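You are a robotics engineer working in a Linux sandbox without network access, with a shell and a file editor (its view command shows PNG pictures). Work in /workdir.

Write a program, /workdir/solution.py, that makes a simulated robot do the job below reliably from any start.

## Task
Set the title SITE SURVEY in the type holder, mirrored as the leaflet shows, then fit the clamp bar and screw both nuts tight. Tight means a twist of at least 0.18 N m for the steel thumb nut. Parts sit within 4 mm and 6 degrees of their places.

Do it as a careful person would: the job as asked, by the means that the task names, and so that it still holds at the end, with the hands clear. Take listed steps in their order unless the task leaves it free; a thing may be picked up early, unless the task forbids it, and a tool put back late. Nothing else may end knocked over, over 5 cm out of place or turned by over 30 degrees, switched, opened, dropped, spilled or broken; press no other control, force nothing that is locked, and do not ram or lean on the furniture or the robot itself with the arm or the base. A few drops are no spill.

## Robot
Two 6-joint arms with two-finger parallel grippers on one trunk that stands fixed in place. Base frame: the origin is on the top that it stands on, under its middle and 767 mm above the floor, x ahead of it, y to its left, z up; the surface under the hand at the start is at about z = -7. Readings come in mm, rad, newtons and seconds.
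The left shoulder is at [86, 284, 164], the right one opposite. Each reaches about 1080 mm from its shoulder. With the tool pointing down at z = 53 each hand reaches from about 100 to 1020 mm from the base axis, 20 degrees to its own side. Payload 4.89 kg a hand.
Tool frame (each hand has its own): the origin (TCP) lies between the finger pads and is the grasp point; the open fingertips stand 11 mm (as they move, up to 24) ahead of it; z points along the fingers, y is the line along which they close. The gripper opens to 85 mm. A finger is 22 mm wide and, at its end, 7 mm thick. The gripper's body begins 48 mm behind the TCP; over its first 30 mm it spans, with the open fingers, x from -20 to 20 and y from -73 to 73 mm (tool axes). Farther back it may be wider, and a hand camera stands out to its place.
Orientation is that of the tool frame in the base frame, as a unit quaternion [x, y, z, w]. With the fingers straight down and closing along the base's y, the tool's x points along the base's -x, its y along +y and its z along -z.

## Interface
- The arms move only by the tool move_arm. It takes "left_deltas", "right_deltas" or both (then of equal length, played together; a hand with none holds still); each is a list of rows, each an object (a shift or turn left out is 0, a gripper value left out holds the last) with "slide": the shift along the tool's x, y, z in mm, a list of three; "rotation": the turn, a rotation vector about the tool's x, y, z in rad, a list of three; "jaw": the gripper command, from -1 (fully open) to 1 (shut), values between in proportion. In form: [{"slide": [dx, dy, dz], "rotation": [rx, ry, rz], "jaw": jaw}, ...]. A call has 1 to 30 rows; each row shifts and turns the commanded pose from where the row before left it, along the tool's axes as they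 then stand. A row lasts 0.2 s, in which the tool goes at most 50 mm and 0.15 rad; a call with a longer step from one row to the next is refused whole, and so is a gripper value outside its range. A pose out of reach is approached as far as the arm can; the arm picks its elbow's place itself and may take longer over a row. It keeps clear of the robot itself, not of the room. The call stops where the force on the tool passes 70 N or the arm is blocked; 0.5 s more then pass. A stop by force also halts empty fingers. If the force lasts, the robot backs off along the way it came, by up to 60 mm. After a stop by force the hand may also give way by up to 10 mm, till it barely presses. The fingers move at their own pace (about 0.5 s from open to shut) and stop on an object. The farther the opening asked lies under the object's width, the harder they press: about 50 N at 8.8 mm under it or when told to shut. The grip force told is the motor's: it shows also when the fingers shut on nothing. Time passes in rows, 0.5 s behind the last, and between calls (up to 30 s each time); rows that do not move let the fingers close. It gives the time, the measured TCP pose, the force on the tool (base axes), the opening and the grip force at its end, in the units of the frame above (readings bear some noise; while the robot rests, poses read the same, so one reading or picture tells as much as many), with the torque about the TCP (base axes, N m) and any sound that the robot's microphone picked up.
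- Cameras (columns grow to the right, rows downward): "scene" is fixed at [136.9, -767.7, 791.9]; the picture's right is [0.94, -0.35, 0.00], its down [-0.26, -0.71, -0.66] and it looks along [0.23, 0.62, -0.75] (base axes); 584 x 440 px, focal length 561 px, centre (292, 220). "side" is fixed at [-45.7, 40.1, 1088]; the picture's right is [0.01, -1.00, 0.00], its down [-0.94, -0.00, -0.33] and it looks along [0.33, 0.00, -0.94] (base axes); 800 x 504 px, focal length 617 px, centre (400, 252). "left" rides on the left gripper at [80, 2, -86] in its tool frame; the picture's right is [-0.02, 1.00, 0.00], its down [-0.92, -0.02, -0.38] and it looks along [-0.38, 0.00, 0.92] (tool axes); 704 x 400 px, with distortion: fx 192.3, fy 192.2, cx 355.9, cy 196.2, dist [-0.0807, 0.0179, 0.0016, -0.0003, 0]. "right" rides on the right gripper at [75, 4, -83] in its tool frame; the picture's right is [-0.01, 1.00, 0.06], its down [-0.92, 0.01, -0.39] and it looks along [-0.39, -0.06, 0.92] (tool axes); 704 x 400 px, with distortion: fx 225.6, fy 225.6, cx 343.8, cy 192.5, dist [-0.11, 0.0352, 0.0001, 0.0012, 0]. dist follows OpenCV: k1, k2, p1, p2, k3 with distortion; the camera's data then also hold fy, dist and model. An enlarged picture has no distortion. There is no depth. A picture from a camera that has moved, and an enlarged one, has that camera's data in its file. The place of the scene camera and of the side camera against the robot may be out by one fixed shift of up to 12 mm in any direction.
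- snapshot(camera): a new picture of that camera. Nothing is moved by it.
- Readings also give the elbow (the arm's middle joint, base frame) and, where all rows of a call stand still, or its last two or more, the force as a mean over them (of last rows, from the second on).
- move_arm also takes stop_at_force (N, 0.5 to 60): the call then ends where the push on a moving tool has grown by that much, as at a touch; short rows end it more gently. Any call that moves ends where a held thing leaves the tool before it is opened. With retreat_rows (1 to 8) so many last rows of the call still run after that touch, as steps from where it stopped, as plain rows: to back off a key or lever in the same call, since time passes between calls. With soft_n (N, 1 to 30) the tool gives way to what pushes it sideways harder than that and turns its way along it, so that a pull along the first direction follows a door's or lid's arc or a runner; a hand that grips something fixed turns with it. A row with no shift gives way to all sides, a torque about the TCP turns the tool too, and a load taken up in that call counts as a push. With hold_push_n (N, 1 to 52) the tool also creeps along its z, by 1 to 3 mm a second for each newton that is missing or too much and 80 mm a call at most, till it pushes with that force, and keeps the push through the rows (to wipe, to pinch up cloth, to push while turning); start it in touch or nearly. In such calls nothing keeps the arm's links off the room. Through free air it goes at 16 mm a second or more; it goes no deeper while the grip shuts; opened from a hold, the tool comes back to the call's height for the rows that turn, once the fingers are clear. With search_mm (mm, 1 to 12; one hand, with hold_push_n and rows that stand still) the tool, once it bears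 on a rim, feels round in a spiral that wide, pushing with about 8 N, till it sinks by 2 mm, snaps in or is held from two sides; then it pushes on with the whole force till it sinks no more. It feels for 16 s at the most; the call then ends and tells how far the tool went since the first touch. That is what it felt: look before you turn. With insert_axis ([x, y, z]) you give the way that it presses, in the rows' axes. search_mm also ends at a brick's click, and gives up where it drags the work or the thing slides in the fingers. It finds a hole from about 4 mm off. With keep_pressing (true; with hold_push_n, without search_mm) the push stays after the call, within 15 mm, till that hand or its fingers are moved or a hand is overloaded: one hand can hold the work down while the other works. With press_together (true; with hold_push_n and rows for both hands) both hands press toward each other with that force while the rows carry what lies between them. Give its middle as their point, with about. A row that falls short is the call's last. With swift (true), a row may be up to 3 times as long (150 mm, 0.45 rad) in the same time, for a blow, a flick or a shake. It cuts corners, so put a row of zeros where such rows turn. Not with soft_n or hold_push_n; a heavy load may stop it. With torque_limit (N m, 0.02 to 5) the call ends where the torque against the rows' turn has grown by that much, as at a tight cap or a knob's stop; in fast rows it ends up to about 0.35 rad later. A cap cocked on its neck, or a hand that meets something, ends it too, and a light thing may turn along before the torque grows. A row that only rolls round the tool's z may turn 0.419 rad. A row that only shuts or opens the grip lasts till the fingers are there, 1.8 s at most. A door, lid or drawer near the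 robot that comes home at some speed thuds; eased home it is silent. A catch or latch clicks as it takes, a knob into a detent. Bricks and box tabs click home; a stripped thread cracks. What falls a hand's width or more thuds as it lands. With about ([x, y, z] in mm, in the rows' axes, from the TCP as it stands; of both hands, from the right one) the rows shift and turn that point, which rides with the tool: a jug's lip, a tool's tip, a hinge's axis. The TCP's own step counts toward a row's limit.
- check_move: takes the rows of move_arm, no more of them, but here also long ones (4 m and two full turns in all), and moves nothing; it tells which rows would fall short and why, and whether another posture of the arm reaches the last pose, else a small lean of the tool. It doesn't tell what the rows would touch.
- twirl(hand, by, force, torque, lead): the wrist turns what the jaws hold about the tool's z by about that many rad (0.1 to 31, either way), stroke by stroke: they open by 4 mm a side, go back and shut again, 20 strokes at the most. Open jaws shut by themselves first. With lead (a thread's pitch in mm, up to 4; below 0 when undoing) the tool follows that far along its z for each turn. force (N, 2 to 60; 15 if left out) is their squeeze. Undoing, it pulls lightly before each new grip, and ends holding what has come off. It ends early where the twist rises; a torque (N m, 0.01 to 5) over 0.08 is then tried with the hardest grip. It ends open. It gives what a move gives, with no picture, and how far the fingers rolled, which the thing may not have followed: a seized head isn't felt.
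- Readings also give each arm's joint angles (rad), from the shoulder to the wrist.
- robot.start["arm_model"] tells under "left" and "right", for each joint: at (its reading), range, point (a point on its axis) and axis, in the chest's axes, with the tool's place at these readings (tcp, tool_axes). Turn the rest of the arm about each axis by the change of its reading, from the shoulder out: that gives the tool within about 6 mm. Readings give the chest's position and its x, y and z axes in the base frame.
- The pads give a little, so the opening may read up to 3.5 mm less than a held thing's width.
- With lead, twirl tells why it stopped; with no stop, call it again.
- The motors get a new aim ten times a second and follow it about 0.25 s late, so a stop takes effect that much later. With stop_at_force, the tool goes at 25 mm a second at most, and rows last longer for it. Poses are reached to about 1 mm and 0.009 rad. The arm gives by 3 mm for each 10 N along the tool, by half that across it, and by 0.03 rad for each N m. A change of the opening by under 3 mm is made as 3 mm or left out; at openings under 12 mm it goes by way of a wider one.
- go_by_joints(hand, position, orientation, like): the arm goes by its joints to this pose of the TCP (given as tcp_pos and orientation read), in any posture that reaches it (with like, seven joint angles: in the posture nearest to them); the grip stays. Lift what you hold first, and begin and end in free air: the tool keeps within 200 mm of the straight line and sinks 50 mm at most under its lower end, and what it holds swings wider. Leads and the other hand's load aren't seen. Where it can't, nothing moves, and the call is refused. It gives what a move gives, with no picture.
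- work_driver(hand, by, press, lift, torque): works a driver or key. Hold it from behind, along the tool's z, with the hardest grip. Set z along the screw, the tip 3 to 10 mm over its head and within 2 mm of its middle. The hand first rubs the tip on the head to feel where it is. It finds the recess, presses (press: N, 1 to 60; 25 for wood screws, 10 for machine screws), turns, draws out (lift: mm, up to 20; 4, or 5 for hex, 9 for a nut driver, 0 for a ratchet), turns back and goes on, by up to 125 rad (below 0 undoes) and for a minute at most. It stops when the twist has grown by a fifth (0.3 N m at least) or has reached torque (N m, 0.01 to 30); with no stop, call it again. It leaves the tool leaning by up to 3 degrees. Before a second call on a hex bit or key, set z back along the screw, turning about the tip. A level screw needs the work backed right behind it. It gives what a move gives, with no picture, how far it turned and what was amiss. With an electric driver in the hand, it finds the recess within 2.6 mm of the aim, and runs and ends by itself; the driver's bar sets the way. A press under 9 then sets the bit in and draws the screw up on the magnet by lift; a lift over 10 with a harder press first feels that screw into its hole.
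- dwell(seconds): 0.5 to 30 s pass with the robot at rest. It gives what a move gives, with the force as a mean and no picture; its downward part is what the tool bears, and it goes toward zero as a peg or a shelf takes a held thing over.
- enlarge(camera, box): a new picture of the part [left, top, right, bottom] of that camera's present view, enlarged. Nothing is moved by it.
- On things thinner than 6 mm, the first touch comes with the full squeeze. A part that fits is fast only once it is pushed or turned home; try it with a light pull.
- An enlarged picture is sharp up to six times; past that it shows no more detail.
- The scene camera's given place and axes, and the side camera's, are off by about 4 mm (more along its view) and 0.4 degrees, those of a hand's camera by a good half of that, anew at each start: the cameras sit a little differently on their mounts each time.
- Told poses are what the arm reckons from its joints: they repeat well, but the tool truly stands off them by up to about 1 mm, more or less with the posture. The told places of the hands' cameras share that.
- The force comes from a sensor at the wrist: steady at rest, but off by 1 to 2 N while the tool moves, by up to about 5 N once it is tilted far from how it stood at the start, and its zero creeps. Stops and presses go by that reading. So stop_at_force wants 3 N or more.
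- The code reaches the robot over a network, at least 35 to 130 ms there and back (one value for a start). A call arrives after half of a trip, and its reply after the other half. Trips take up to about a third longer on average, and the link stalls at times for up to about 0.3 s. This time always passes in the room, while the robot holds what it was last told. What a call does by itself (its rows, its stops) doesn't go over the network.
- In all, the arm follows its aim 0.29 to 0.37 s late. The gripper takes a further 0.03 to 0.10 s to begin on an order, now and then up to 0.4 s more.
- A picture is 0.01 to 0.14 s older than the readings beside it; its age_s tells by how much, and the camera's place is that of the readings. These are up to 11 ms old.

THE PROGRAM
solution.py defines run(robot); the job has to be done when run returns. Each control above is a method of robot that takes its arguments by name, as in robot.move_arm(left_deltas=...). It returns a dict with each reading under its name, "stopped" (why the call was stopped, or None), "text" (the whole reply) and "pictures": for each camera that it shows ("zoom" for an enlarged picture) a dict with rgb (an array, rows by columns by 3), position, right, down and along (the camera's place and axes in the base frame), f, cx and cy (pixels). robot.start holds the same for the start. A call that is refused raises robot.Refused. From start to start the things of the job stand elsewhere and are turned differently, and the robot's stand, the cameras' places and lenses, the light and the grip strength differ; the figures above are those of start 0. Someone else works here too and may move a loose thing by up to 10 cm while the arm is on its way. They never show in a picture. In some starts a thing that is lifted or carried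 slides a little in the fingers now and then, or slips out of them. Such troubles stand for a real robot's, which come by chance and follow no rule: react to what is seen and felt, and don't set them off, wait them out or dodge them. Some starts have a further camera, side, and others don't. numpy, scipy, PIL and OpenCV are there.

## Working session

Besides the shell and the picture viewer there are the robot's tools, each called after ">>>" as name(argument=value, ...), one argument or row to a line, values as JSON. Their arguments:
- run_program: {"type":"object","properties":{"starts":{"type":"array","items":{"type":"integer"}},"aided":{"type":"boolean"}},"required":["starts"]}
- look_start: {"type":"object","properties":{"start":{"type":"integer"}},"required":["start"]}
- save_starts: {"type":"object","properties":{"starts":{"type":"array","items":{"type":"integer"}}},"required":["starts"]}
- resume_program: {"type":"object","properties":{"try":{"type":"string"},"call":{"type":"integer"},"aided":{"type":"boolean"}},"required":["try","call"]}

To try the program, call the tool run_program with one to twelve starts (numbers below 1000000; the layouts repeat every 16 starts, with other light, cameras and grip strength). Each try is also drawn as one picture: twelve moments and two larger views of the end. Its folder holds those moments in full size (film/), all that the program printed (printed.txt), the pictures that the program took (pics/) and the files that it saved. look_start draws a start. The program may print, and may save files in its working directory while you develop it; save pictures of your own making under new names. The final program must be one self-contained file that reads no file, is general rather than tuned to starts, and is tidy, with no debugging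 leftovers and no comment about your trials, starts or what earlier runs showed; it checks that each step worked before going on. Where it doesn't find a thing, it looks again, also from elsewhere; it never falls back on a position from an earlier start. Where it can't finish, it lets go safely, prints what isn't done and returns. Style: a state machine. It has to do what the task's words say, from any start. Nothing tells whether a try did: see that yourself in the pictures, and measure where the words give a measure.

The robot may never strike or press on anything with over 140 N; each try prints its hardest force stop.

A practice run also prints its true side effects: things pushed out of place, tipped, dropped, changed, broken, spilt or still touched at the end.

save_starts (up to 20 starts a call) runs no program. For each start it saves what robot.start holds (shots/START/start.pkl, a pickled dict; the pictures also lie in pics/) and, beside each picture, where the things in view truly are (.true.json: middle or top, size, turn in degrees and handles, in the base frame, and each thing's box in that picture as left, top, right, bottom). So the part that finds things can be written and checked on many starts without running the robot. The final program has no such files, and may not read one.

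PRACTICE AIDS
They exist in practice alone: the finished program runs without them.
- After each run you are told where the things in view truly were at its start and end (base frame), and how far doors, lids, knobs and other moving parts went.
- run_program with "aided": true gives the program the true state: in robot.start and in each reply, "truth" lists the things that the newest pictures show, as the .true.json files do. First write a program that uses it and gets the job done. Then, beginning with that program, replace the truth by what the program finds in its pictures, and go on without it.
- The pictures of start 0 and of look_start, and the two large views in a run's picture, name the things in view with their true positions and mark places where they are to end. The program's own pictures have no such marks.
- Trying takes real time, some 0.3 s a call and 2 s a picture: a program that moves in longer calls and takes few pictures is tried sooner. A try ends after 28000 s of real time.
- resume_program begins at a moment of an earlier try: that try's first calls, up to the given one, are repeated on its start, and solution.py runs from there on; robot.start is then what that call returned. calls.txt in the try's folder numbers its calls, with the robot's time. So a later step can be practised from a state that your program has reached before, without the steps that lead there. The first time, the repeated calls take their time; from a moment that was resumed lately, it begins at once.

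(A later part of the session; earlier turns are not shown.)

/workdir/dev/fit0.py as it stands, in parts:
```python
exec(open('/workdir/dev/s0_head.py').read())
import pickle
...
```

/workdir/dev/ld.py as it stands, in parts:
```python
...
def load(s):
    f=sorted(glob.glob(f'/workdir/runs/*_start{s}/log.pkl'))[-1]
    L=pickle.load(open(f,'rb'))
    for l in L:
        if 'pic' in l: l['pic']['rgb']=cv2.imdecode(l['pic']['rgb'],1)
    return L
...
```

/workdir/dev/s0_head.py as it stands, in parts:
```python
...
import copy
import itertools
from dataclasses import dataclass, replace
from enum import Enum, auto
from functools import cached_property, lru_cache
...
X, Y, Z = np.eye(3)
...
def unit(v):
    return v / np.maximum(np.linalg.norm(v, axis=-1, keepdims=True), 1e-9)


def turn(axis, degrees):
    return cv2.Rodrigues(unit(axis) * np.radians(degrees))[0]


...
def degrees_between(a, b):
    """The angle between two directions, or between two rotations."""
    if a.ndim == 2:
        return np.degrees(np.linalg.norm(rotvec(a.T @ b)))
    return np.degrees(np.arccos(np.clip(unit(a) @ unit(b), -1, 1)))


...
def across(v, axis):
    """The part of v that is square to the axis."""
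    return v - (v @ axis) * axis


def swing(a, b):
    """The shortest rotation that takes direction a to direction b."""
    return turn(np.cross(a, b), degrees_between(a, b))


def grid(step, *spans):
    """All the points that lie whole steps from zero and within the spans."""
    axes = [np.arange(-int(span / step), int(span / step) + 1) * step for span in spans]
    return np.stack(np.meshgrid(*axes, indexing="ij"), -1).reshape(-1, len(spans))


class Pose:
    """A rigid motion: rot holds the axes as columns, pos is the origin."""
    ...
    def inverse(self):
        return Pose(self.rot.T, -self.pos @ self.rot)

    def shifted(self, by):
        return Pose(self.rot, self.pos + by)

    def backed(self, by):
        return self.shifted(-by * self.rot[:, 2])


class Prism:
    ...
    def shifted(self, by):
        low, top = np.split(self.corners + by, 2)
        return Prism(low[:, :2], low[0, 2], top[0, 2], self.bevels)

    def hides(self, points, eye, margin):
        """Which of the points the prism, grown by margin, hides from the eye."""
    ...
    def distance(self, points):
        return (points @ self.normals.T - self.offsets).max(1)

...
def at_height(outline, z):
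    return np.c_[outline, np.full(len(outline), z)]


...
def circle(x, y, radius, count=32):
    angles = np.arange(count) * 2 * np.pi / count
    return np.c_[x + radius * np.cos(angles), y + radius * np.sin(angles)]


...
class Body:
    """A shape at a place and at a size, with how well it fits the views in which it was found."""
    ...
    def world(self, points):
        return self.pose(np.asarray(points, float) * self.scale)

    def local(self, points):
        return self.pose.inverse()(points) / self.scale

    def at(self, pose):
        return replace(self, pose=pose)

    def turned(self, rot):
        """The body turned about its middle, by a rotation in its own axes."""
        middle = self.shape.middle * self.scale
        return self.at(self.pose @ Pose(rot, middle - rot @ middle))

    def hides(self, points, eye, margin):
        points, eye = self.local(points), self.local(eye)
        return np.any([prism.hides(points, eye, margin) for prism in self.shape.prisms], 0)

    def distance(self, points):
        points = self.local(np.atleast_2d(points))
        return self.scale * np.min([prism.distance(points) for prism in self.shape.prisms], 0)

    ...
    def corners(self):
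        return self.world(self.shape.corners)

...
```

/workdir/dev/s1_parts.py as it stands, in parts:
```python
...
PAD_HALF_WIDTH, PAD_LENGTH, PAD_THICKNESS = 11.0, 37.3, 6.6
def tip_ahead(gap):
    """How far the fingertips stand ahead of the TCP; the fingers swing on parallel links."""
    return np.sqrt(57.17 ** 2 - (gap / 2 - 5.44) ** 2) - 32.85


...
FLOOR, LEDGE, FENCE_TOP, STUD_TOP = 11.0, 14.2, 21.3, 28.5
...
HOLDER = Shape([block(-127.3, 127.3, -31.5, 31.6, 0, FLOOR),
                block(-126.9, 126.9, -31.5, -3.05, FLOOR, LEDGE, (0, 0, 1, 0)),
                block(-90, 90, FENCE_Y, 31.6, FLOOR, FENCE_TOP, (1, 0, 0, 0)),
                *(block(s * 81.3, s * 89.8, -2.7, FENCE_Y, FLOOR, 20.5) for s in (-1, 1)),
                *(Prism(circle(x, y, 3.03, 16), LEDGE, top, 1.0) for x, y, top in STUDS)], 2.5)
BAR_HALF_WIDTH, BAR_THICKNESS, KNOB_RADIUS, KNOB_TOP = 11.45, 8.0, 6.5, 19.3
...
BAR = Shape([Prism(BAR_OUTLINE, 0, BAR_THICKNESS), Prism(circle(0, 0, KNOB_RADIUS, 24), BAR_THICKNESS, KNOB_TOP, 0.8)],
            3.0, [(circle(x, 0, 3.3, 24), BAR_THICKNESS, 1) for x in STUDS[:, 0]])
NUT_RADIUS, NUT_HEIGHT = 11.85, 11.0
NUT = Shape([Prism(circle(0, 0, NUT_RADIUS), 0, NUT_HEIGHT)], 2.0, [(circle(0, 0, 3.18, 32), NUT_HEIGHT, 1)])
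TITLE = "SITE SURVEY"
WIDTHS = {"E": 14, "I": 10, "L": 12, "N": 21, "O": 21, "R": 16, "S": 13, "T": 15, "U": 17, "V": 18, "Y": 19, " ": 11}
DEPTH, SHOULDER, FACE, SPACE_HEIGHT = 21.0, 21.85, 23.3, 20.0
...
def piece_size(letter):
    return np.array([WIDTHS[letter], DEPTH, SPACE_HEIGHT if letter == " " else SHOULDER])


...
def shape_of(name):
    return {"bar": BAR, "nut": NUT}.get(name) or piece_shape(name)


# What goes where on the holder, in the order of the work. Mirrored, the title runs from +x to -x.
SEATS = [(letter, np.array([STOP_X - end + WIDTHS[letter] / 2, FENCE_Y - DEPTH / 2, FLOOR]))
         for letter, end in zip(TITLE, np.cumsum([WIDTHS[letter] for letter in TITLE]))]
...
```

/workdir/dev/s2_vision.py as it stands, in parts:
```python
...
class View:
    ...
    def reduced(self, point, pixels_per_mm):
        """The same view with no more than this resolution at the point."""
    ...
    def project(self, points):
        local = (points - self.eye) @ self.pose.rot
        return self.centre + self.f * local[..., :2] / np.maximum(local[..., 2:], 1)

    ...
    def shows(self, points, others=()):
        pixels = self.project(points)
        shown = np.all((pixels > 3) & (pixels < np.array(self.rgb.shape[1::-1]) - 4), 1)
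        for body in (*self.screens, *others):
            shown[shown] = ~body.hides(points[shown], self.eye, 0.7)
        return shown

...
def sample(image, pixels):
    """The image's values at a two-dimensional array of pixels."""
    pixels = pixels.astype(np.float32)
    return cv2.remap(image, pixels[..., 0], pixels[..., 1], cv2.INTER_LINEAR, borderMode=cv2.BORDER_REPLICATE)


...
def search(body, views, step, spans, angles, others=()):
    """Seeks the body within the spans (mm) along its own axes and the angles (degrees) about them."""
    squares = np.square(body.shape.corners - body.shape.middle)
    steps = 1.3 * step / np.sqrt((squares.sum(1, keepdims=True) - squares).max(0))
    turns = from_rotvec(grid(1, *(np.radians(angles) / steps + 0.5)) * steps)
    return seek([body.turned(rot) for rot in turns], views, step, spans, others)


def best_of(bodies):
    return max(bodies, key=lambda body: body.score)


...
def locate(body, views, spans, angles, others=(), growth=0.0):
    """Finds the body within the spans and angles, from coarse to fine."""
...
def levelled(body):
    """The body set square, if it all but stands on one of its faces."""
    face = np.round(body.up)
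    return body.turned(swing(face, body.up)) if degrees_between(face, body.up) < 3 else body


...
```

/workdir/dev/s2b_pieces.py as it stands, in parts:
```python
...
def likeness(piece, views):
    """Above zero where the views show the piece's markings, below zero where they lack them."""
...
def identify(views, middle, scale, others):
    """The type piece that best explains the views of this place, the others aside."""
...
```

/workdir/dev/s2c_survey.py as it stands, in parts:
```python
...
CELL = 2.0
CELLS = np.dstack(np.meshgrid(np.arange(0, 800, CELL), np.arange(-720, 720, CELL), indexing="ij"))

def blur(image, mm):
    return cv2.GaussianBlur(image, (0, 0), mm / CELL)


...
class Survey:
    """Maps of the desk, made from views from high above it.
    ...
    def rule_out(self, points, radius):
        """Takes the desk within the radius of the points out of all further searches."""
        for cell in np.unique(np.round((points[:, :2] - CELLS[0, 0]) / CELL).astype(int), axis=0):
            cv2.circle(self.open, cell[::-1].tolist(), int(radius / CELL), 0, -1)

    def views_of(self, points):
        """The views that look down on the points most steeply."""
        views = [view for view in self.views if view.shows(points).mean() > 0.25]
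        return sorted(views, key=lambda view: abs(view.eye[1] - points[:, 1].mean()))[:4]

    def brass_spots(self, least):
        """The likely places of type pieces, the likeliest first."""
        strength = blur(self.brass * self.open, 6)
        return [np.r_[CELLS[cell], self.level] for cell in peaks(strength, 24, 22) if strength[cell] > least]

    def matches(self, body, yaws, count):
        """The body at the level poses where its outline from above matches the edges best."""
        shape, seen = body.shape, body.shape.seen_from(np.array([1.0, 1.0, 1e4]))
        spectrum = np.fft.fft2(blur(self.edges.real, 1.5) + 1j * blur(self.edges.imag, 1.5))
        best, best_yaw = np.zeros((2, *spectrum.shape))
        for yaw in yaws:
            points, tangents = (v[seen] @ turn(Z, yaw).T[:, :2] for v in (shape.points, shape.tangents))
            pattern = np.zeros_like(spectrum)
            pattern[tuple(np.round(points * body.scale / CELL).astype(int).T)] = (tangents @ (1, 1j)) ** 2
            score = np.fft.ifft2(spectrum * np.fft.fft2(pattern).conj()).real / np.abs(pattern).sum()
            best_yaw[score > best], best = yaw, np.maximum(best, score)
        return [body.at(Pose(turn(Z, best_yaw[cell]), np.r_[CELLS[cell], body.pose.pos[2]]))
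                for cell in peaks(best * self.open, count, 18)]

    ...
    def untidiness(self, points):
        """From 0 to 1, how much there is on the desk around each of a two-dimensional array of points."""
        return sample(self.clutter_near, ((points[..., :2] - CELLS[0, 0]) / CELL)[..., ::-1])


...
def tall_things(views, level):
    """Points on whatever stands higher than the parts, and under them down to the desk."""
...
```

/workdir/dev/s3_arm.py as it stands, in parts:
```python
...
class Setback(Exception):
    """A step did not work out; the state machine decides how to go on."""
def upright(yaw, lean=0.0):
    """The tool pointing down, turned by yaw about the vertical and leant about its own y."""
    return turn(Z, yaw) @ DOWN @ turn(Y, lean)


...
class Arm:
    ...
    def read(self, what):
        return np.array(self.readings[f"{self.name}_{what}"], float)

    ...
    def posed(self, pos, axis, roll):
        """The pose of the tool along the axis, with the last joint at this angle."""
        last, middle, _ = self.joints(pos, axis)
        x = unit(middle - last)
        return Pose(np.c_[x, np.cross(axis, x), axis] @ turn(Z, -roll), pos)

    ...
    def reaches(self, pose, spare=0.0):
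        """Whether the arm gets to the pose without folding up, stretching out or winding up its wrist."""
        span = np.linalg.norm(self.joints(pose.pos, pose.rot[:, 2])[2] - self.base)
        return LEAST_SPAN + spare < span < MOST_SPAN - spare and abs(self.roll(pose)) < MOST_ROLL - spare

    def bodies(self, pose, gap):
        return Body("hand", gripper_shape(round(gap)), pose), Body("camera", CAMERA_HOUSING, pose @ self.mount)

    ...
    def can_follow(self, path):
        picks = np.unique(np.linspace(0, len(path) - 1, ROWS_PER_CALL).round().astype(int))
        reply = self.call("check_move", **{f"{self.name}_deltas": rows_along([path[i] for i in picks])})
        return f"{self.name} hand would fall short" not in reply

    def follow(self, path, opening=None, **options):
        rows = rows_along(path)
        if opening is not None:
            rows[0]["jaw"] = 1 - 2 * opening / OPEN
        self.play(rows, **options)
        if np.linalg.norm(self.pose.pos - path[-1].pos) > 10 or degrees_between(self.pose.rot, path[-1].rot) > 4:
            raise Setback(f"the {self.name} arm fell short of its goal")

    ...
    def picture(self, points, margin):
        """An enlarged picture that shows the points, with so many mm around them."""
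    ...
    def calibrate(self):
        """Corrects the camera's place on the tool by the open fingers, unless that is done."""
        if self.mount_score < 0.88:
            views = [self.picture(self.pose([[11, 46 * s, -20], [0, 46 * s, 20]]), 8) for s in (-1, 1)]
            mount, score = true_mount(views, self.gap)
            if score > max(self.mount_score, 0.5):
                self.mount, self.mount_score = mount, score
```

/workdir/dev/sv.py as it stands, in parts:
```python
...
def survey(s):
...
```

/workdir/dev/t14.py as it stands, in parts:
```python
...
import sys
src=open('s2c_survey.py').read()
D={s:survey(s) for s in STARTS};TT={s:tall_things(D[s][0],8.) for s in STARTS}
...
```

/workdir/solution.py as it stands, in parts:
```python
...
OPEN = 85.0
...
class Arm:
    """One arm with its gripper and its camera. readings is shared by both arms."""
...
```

```bash
cd /workdir/dev; cat > s4_plan.py <<'EOF'


# ---------------------------------------------------------------- room to move, and ways to hold a part

HOVER = 45.0
ROOMY = 25.0
MOST_LEAN = 57.0


def stand_points(arms):
    """Points on the robot's own stand: the feet and plates of the arms, and the pole between them."""
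    points = [at_height(circle(0, 0, 62 if z < 130 else 35), z) for z in range(0, 400, 12)]
    for arm in arms:
        points += [at_height(circle(*arm.base[:2], 76), z) for z in range(0, 110, 12)]
        points.append(at_height(grid(12, 96, 96) + arm.base[:2], 2))
    return np.vstack(points)


class Obstacles:
    """Points that a hand has to stay clear of, above a desk."""

    def __init__(self, points, desk):
        self.points, self.tree, self.desk = points, cKDTree(points), desk

    def room(self, arm, pose, gap, load=None):
        """The least distance from the wrist, the hand and its load (tool frame) to an obstacle."""
        joints = arm.joints(pose.pos, pose.rot[:, 2])
        room = min(self.tree.query(joints)[0].min(), joints[:, 2].min() - self.desk) - JOINT_RADIUS
        for body in (*arm.bodies(pose, gap), *([load.at(pose @ load.pose)] if load else [])):
            half = np.ptp(body.shape.corners, axis=0) / 2 + ROOMY
            near = self.points[np.all(np.abs(body.local(self.points) - body.shape.middle) < half, 1)]
            room = min(room, body.distance(near).min(initial=ROOMY))
        return room


def crowding(room):
    """The cost of working with so little room."""
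    return 10 * np.exp(-room / 4) if room > -1 else np.inf


def cheapest(options, surcharge):
    """Of the (cost, option) pairs, the option that costs least with its surcharge, or None."""
    best, least = None, np.inf
    for cost, option in sorted(options, key=lambda pair: pair[0]):
        if cost > least - 0.1:
            break
        cost += surcharge(option)
        if cost < least:
            best, least = option, cost
    return best


@dataclass
class Grasp:
    """A way to take a part. hold is the tool's pose in the part's frame.

    rest is None if the part can go to its seat like this. Otherwise it is put down on the way,
    with the axis rest pointing up, and taken anew.
    """

    arm: Arm
    part: Body
    hold: Pose
    width: float
    opening: float
    rest: np.ndarray = None

    @property
    def tool(self):
        return self.part.pose @ self.hold


def variants(part):
    """The part in each of the frames that its symmetry makes alike."""
    count = {"nut": 24, "bar": 2, "I": 2, " ": 2}.get(part.name, 1)
    return [part.turned(turn(Z, 360 * i / count)) for i in range(count)]


def seating_holds(part):
    """The holds with which the fingers clear the holder and what is on it, and the width between them.

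    A piece is held with the pads' edges just short of the side that meets its neighbour.
    """
    scale = part.scale
    if part.name == "nut":
        width, yaws, tip = 2 * NUT_RADIUS, (0,), (0, 0, 4.2)
    elif part.name == "bar":
        width, yaws, tip = 2 * KNOB_RADIUS, (-90, 90), (0, -2, BAR_THICKNESS * scale + 2)
    else:
        width, yaws, tip = DEPTH, (0, 180), (WIDTHS[part.name] * scale / 2 - 12.4, 0, (FENCE_TOP - FLOOR) * scale + 2.3)
    width *= scale
    return [Pose(upright(yaw), tip).backed(tip_ahead(width)) for yaw in yaws], width


def handle_of(part):
    """The middle of what the fingers may take, the points that they must stay above, and the ways to close."""
    if part.name in WIDTHS:
        closings = [(s * axis, size) for axis, size in zip((X, Y, Z), piece_size(part.name)) for s in (-1, 1)]
        return part.shape.middle, part.shape.corners, closings
    axes = at_height(circle(0, 0, 1, 24), 0)
    if part.name == "nut":
        return NUT.middle, NUT.corners, [(axis, 2 * NUT_RADIUS) for axis in axes]
    collar = at_height(circle(0, 0, 1), BAR_THICKNESS)
    return Z * (BAR_THICKNESS + KNOB_TOP) / 2, collar, [(axis, 2 * KNOB_RADIUS) for axis in axes]


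def shifting_holds(arm, part, rest):
    """The holds by which the part can be lifted as it lies and put down with the axis rest up.

    Each comes with the width between the fingers and a cost.
    """
    middle, ground, closings = handle_of(part)
    ups = np.array([part.up, rest])
    for closing, width in closings:
        if np.abs(ups @ closing).max() > 0.55:
            continue
        width *= part.scale
        down = unit(across(-ups.sum(0), closing))
        for lean in range(-52, 53, 4):
            rot = turn(closing, lean) @ np.c_[np.cross(closing, down), closing, down]
            if max(degrees_between(-rot[:, 2], up) for up in ups) > MOST_LEAN:
                continue
            hold, raised = Pose(rot, middle * part.scale).backed(tip_ahead(width) - 3), 0.0
            for up in ups:
                hand, camera = arm.bodies(hold, width + 4)
                bulk = np.vstack([hand.corners[hand.shape.corners[:, 2] < -30], camera.corners])
                floor = part.scale * (ground @ up).min()
                lift = max(0.0, floor + 1.3 - (hand.corners @ up).min(), floor + 10 - (bulk @ up).min())
                hold, raised = hold.shifted(lift * unit(across(up, closing))), raised + lift
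            if raised < 6:
                yield hold, width, abs(lean) / 30 + raised / 3


def rests_of(part):
    """The axes that may point up after putting the part down, each with the steps that it leaves to do."""
    if part.name in WIDTHS and part.up[2] < 0.7:
        return [(Z, 1)] + [(axis, 2) for axis in (X, -X, Y, -Y)]
    return [(Z, 1)]


def roughness(grasp):
    """From 0 to 1, how clearly edges show on the ground where the fingertips come down close to it."""
    part, half = grasp.part, grasp.opening / 2
    ground = part.corners[:, 2].min()
    tips = grid(1.0, PAD_HALF_WIDTH, half + PAD_THICKNESS + 1)
    tips = grasp.tool(at_height(tips[np.abs(tips[:, 1]) > grasp.width / 2 + 1], tip_ahead(grasp.opening)))
    tips = at_height(tips[tips[:, 2] < ground + 9, :2], ground)
    found = [0.0]
    for view in part.views:
        shown = view.shows(tips) & ~part.hides(tips, view.eye, 2.0)
        if shown.sum() > 20:
            energy = sample(view.reduced(part.middle, 2.0).structure, view.project(tips[None, shown]))[0] @ (1, 0, 1)
            found.append(np.sort(energy / (energy + 1.5))[-20:].mean())
    return max(found)
EOF
cat > s5_bench.py <<'EOF'


# ---------------------------------------------------------------- what is on the desk, and getting about on it

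SURE_FIT = {"holder": 0.42, "bar": 0.45, "nut": 0.45}


def sure_of(body, views):
    """Whether a fitted body really is what the views show."""
    if body.name in WIDTHS:
        return body.score > 0.55 and likeness(body, views) > -0.03
    return body.score > SURE_FIT[body.name]


class Bench:
    """What the robot knows about the desk. One arm works at a time while the other is parked."""

    def __init__(self, robot):
        readings = dict(robot.start)
        self.arms = [Arm(robot, name, readings) for name in ("left", "right")]
        self.arm = self.arms[0]
        self.desk = -7.0
        self.fixed = stand_points(self.arms)
        self.survey = None
        self.holder = None
        self.seated = 0
        self.loose = []
        self.failed_poses = []

    def seat(self, index):
        """The part that belongs in this seat, as it would sit there."""
        name, place = SEATS[index]
        return Body(name, shape_of(name), Pose(self.holder.pose.rot, self.holder.world(place)), self.holder.scale)

    def seated_parts(self):
        return [self.seat(index) for index in range(self.seated)]

    def things(self):
        return self.loose + ([self.holder, *self.seated_parts()] if self.holder else [])

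    def things_near(self, point, radius):
        return [thing for thing in self.things() if thing.distance(point)[0] < radius]

    def missing(self):
        """How many of each part are still needed and not found."""
        return Counter(name for name, _ in SEATS[self.seated:]) - Counter(part.name for part in self.loose)

    def obstacles(self, things=None):
        things = self.things() if things is None else things
        return Obstacles(np.vstack([self.fixed, *(thing.points for thing in things)]), self.desk)

    def distrust(self, pose):
        """The cost of trying a pose that is like one that failed."""
        return sum(8 * np.exp(-degrees_between(pose.rot, failed.rot) / 30 - np.linalg.norm(pose.pos - failed.pos) / 30)
                   for failed in self.failed_poses)

    # -------------------------------- moving

    def use(self, arm):
        if arm is not self.arm:
            self.travel(self.arm.park, OPEN)
            self.arm = arm
        return arm

    def routes(self, start, goal):
        """Lists of poses on the way, from the most direct to the most roundabout."""
        base, hub = self.arm.base, np.array([340.0, 150 * self.arm.side, self.desk + 150])

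        def aside(pose, height, radius):
            outward = across(pose.pos - base, Z)
            rise = max(0.0, self.desk + height - pose.pos[2])
            return pose.shifted(rise * Z + unit(outward) * max(0.0, radius - np.linalg.norm(outward)))

        yield []
        for height, radius in ((100, 0), (100, 290), (130, 0), (180, 0), (180, 330)):
            yield [aside(start, height, 0), aside(start, height, radius),
                   aside(goal, height, radius), aside(goal, height, 0)]
        for radius in (0, 290):
            yield [aside(start, 120, radius), Pose(goal.rot, hub), aside(goal, 120, radius)]
            yield [aside(start, 120, radius), Pose(start.rot, hub), Pose(goal.rot, hub), aside(goal, 120, radius)]

    def travel(self, goal, opening=None, load=None):
        """Takes the working arm to the goal by a way that is clear and that it can follow."""
        arm, obstacles, start = self.arm, self.obstacles(), self.arm.pose

        def room(pose):
            return obstacles.room(arm, pose, opening or arm.gap, load)

        enough, tight = min(14, room(start) - 1, room(goal) - 1), []
        for route in self.routes(start, goal):
            path = arm.path([*route, goal])
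            if all(arm.reaches(pose, -3) for pose in path[1:]):
                least = min(map(room, path))
                if least < enough:
                    tight.append((least, path))
                elif arm.can_follow(path):
                    return arm.follow(path, opening)
        for least, path in sorted(tight, key=lambda pair: -pair[0]):
            if least > min(2, enough - 3) and arm.can_follow(path):
                return arm.follow(path, opening)
        self.failed_poses.append(goal)
        raise Setback(f"the {arm.name} arm has no clear way")

    # -------------------------------- looking

    def scan(self, shift):
        """Maps the desk from a row of stations high above it, set off by shift (mm)."""
        views = []
        for arm in sorted(self.arms, key=lambda arm: arm is not self.arm):
            self.use(arm)
            rot = upright(-90 * arm.side, 12)
            for y in arm.side * (np.arange(510, -60, -90) + shift):
                self.travel(Pose(rot, np.array([380 - abs(shift), y, 330]) - rot @ arm.mount.pos), OPEN)
                arm.calibrate()
                for span in ((90, 400), (400, 790)):
                    views.append(arm.picture([(x, y + side, 0) for x in span for side in (-95, 95)], 0))
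        self.survey = Survey(views, self.desk + 15)
        self.fixed = np.vstack([stand_points(self.arms), tall_things(views, self.survey.level)])
        self.survey.rule_out(self.fixed, 12)

    def look(self, point, radius, earlier):
        """A close view of the point, from another direction than the earlier views."""
        obstacles, options = self.obstacles(), []
        for arm, lean, height in itertools.product(self.arms, (0, 18, 34), (65, 115)):
            axis = turn(np.cross(Z, point - arm.base), lean) @ -Z
            for roll in range(-150, 151, 30):
                pose = arm.posed(point - height * axis, axis, roll)
                sight = pose(arm.mount.pos) - point
                novelty = min([38, *(degrees_between(sight, view.eye - point) for view in earlier)])
                effort = degrees_between(arm.pose.rot, pose.rot) / 90 + lean / 8 + height / 12
                options.append((effort - novelty / 4 + self.arm_cost(arm, point), (arm, pose)))

        def surcharge(option):
            arm, pose = option
            if not arm.reaches(pose, 4):
                return np.inf
            return crowding(obstacles.room(arm, pose, OPEN) - 6) + self.distrust(pose)

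        choice = cheapest(options, surcharge)
        if choice is None:
            raise Setback("no hand gets to look there")
        arm = self.use(choice[0])
        self.travel(choice[1], OPEN)
        return arm.picture(point, radius)

    def arm_cost(self, arm, point):
        beyond = -arm.side * point[1]
        return np.inf if beyond > 230 else max(0.0, beyond - 60) / 40 + 3.0 * (arm is not self.arm)

    def inspect_piece(self, place):
        """Looks at the place from more and more sides till it is clear what piece lies there, if any."""
        views, others = [self.look(place, 32, [])], self.things_near(place, 40)
        while len(views) < 4:
            views.append(self.look(place, 30, views))
            piece = replace(identify(views, place, self.holder.scale, others), views=tuple(views))
            marks = likeness(piece, views)
            if piece.score < 0.3 + 0.05 * len(views) and marks < 0.2:
                return None
            if piece.score > 0.55 and marks > 0.2 or piece.name == " " and piece.score > 0.8 and len(views) > 2:
                break
            place = (place + piece.middle) / 2
        if any(other.distance(piece.middle)[0] < 2 for other in others):
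            return None
        clear = piece.score > 0.7 if piece.name == " " else piece.score > 0.55 and marks > 0.04
        return piece if clear else replace(piece, name="unknown")

    def inspect_nut(self, guess):
        views, others = [], self.things_near(guess.middle, 40)
        for _ in range(2):
            views.append(self.look(guess.middle, 30, views))
        nut = locate(guess, views, (10, 10, 10), (4, 4, 0), others)
        if nut.score < 0.6:
            nut = best_of([nut, locate(guess, views, (10, 10, 10), (30, 30, 0), others)])
        return replace(levelled(nut), views=tuple(views)) if sure_of(nut, views) else None

    def views_along(self, body):
        """Close views of both ends of the holder or the bar, or as near to them as a hand gets."""
        views = []
        for end in sorted((-1, 1), key=lambda end: -self.arm.side * body.world(end * X)[1]):
            point = body.world(body.shape.middle + 88 * end * X)
            if min(np.linalg.norm(across(point - arm.base, Z)) for arm in self.arms) < 150:
                point = body.middle
            for index in range(2):
                views.append(self.look(point, 55, views[len(views) - index:]))
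        return views

    def inspect_bar(self, guess):
        views = self.views_along(guess)
        bar = locate(guess, views, (8, 10, 12), (35, 5, 2.5), self.things_near(guess.middle, 140))
        return bar if sure_of(bar, views) else None

    def inspect_holder(self, guess, growth=0.0):
        self.holder = guess
        views = self.views_along(guess)
        holder = locate(guess, views, (5, 5, 5), (0, 0, 2.5), self.seated_parts(), growth)
        self.holder = holder if sure_of(holder, views) else None
        if self.holder:
            self.desk = holder.pose.pos[2]

    def leads(self, name, shape, scales, yaws, count):
        """Where the survey shows something like this shape, the likeliest first."""
        found = []
        for scale in scales:
            for guess in self.survey.matches(Body(name, shape, Pose(pos=(self.desk + 3) * Z), scale), yaws, count):
                views = self.survey.views_of(guess.points)
                found.append(search(guess, views, 1.5, (6, 6, 12), (0, 0, 1.5), ()))
        return sorted(found, key=lambda body: -body.score)

    def find_holder(self):
        for lead in self.leads("holder", HOLDER, np.arange(0.88, 1.13, 0.02), range(0, 360, 3), 1)[:2]:
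            self.inspect_holder(lead, growth=0.03)
            if self.holder:
                return

    def find_parts(self):
        """Follows the survey's leads to the bar, the nuts and the type pieces that are still missing."""
        scales = [self.holder.scale]
        for thing in self.things():
            self.note(thing)
        if "bar" in self.missing():
            self.follow_up(self.leads("bar", BAR, scales, range(0, 180, 2), 4)[:2], self.inspect_bar, {"bar"})
        if "nut" in self.missing():
            self.follow_up(self.leads("nut", NUT, scales, [0], 24)[:6], self.inspect_nut, {"nut"})
        spots = [spot for spot in self.survey.brass_spots(0.27) if within_work(spot)]
        self.follow_up(sorted(spots, key=lambda spot: -self.arm.side * spot[1]), self.inspect_piece)
        self.follow_up(self.survey.brass_spots(0.12)[:8], self.inspect_piece, set(TITLE))

    def follow_up(self, leads, inspect, wanted=None):
        """Inspects the leads, all of them or till nothing of what is wanted is missing."""
        for lead in leads:
            place = lead.middle if isinstance(lead, Body) else lead
            if wanted and not wanted & set(self.missing()):
                return
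            if place is lead and not self.survey.has_brass(place):
                continue
            try:
                part = inspect(lead)
            except Setback as setback:
                print(f"A place could not be inspected: {setback}.")
                continue
            if part:
                self.loose.append(part)
                self.note(part)
            elif place is lead:
                self.survey.rule_out(place[None], 12)

    def note(self, thing):
        """Keeps a thing that is known from turning up as a lead."""
        if thing is not self.holder:
            self.survey.rule_out(np.vstack([thing.points, (thing.points + thing.middle) / 2]), 6)

    # -------------------------------- choosing

    def seat_cost(self, arm, tool):
        """The cost of working at the holder with the tool at this pose."""
        if not all(arm.reaches(pose, 4) for pose in (tool, tool.backed(HOVER))):
            return np.inf
        return crowding(self.obstacles(self.loose).room(arm, tool, 35) + 2)

    def plan_grasp(self, part):
        """The best way to take the part, which is not among the loose ones any more."""
        obstacles, seat, options = self.obstacles(), self.seat(self.seated), []
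        arms = [arm for arm in self.arms if self.arm_cost(arm, part.middle) < np.inf]
        holds, width = seating_holds(part)
        pairs = list(itertools.product(arms, holds))
        costs = [0.0 if part.name == "nut" else self.seat_cost(arm, seat.pose @ hold) for arm, hold in pairs]
        for (arm, hold), cost in zip(pairs, costs):
            if cost < np.inf and degrees_between(part.up, Z) < 45:
                options += [(cost - min(costs), Grasp(arm, alike, hold, width, width)) for alike in variants(part)]
        for arm, (rest, steps) in itertools.product(arms, rests_of(part)):
            options += [(5 * steps + cost, Grasp(arm, part, hold, width, width, rest))
                        for hold, width, cost in shifting_holds(arm, part, rest)]
        options = [(cost + extra + self.arm_cost(grasp.arm, part.middle) / 2, replace(grasp, opening=grasp.width + play))
                   for cost, grasp in options for play, extra in ((14, 0.0), (6, 1.0))]

        def surcharge(grasp):
            arm, poses = grasp.arm, (grasp.tool, grasp.tool.backed(HOVER))
            lowest = arm.bodies(grasp.tool, grasp.opening)[0].corners[:, 2].min()
            if lowest < self.desk or not all(arm.reaches(pose, 4) for pose in poses):
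                return np.inf
            room = min(obstacles.room(arm, pose, gap) for pose, gap in zip(poses + poses[:1], [grasp.opening] * 2 + [grasp.width]))
            return crowding(room) + 6 * roughness(grasp) + sum(map(self.distrust, poses))

        grasp = cheapest(options, surcharge)
        if grasp is None:
            raise Setback(f"no hand gets at the {words_for(part.name)}")
        return grasp

    def plan_rest(self, load, rest):
        """The tool's pose that puts the load on a clear patch of the desk with the axis rest up."""
        arm, obstacles, options = self.arm, self.obstacles(), []
        spots = at_height(grid(20, 140, 400) + (340, 0), self.desk)
        spots = spots[(np.linalg.norm(across(spots - arm.base, Z[:, None].T[0]), axis=1) > 295)
                      & (arm.side * spots[:, 1] > -120)]
        for yaw in range(0, 360, 30):
            rot = turn(Z, yaw) @ swing(rest, Z)
            lying = load.at(Pose(rot))
            lying = lying.at(Pose(rot, -np.r_[lying.middle[:2], lying.corners[:, 2].min()]))
            outline = spots[:, None] + lying.points[::7]
            tool = lying.pose @ load.pose.inverse()
            apart = obstacles.tree.query(outline)[0].min(1)
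            costs = (12 * self.survey.untidiness(outline).max(1) + 40 * np.exp(-apart / 14)
                     + np.linalg.norm(spots - arm.pose.pos, axis=1) / 200 + degrees_between(tool.rot, arm.pose.rot) / 200)
            options += [(cost, tool.shifted(spot)) for cost, spot in zip(costs, spots)]

        def surcharge(tool):
            if not all(arm.reaches(pose, 10) for pose in (tool, tool.shifted(HOVER * Z), tool.backed(HOVER))):
                return np.inf
            return crowding(obstacles.room(arm, tool, arm.gap + 14) - 6) + self.distrust(tool.shifted(HOVER * Z))

        tool = cheapest(options, surcharge)
        if tool is None:
            raise Setback("there is no clear patch to put a part on")
        return tool
EOF
python - <<'EOF'
def sub(f,a,b):
    s=open(f).read();assert s.count(a)==1,(f,a,s.count(a));open(f,'w').write(s.replace(a,b))
sub('s0_head.py',"    return v - (v @ axis) * axis","    return v - np.multiply.outer(v @ axis, axis)")
sub('s0_head.py',"import itertools\n","import itertools\nfrom collections import Counter\n")
sub('s5_bench.py',"Z[:, None].T[0]","Z")
sub('s2c_survey.py','''    def matches(self''','''    def has_brass(self, spot):
        """Whether the spot is still worth a look."""
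        return sample(blur(self.brass * self.open, 6), cell_of(spot[None, None]))[0, 0] > 0.11

    def matches(self''')
sub('s2c_survey.py',"((points[..., :2] - CELLS[0, 0]) / CELL)[..., ::-1])","cell_of(points))")
sub('s2c_survey.py','''np.unique(np.round((points[:, :2] - CELLS[0, 0]) / CELL).astype(int), axis=0):
            cv2.circle(self.open, cell[::-1].tolist()''','''np.unique(np.round(cell_of(points)).astype(int), axis=0):
            cv2.circle(self.open, cell.tolist()''')
sub('s2c_survey.py','''def blur(''','''def cell_of(points):
    """The column and row of the maps at which the points lie."""
    return ((points[..., :2] - CELLS[0, 0]) / CELL)[..., ::-1]


def within_work(point):
    """Whether the point is on the middle of the desk, where the parts are laid out."""
    return point[0] < 575 and abs(point[1]) < 495


def blur(''')
sub('s1_parts.py','''# What goes where''','''def words_for(name):
    return {"bar": "clamp bar", "nut": "thumb nut", " ": "space"}.get(name, f"letter {name}")


# What goes where''')
EOF
```

```text
(no output)
```

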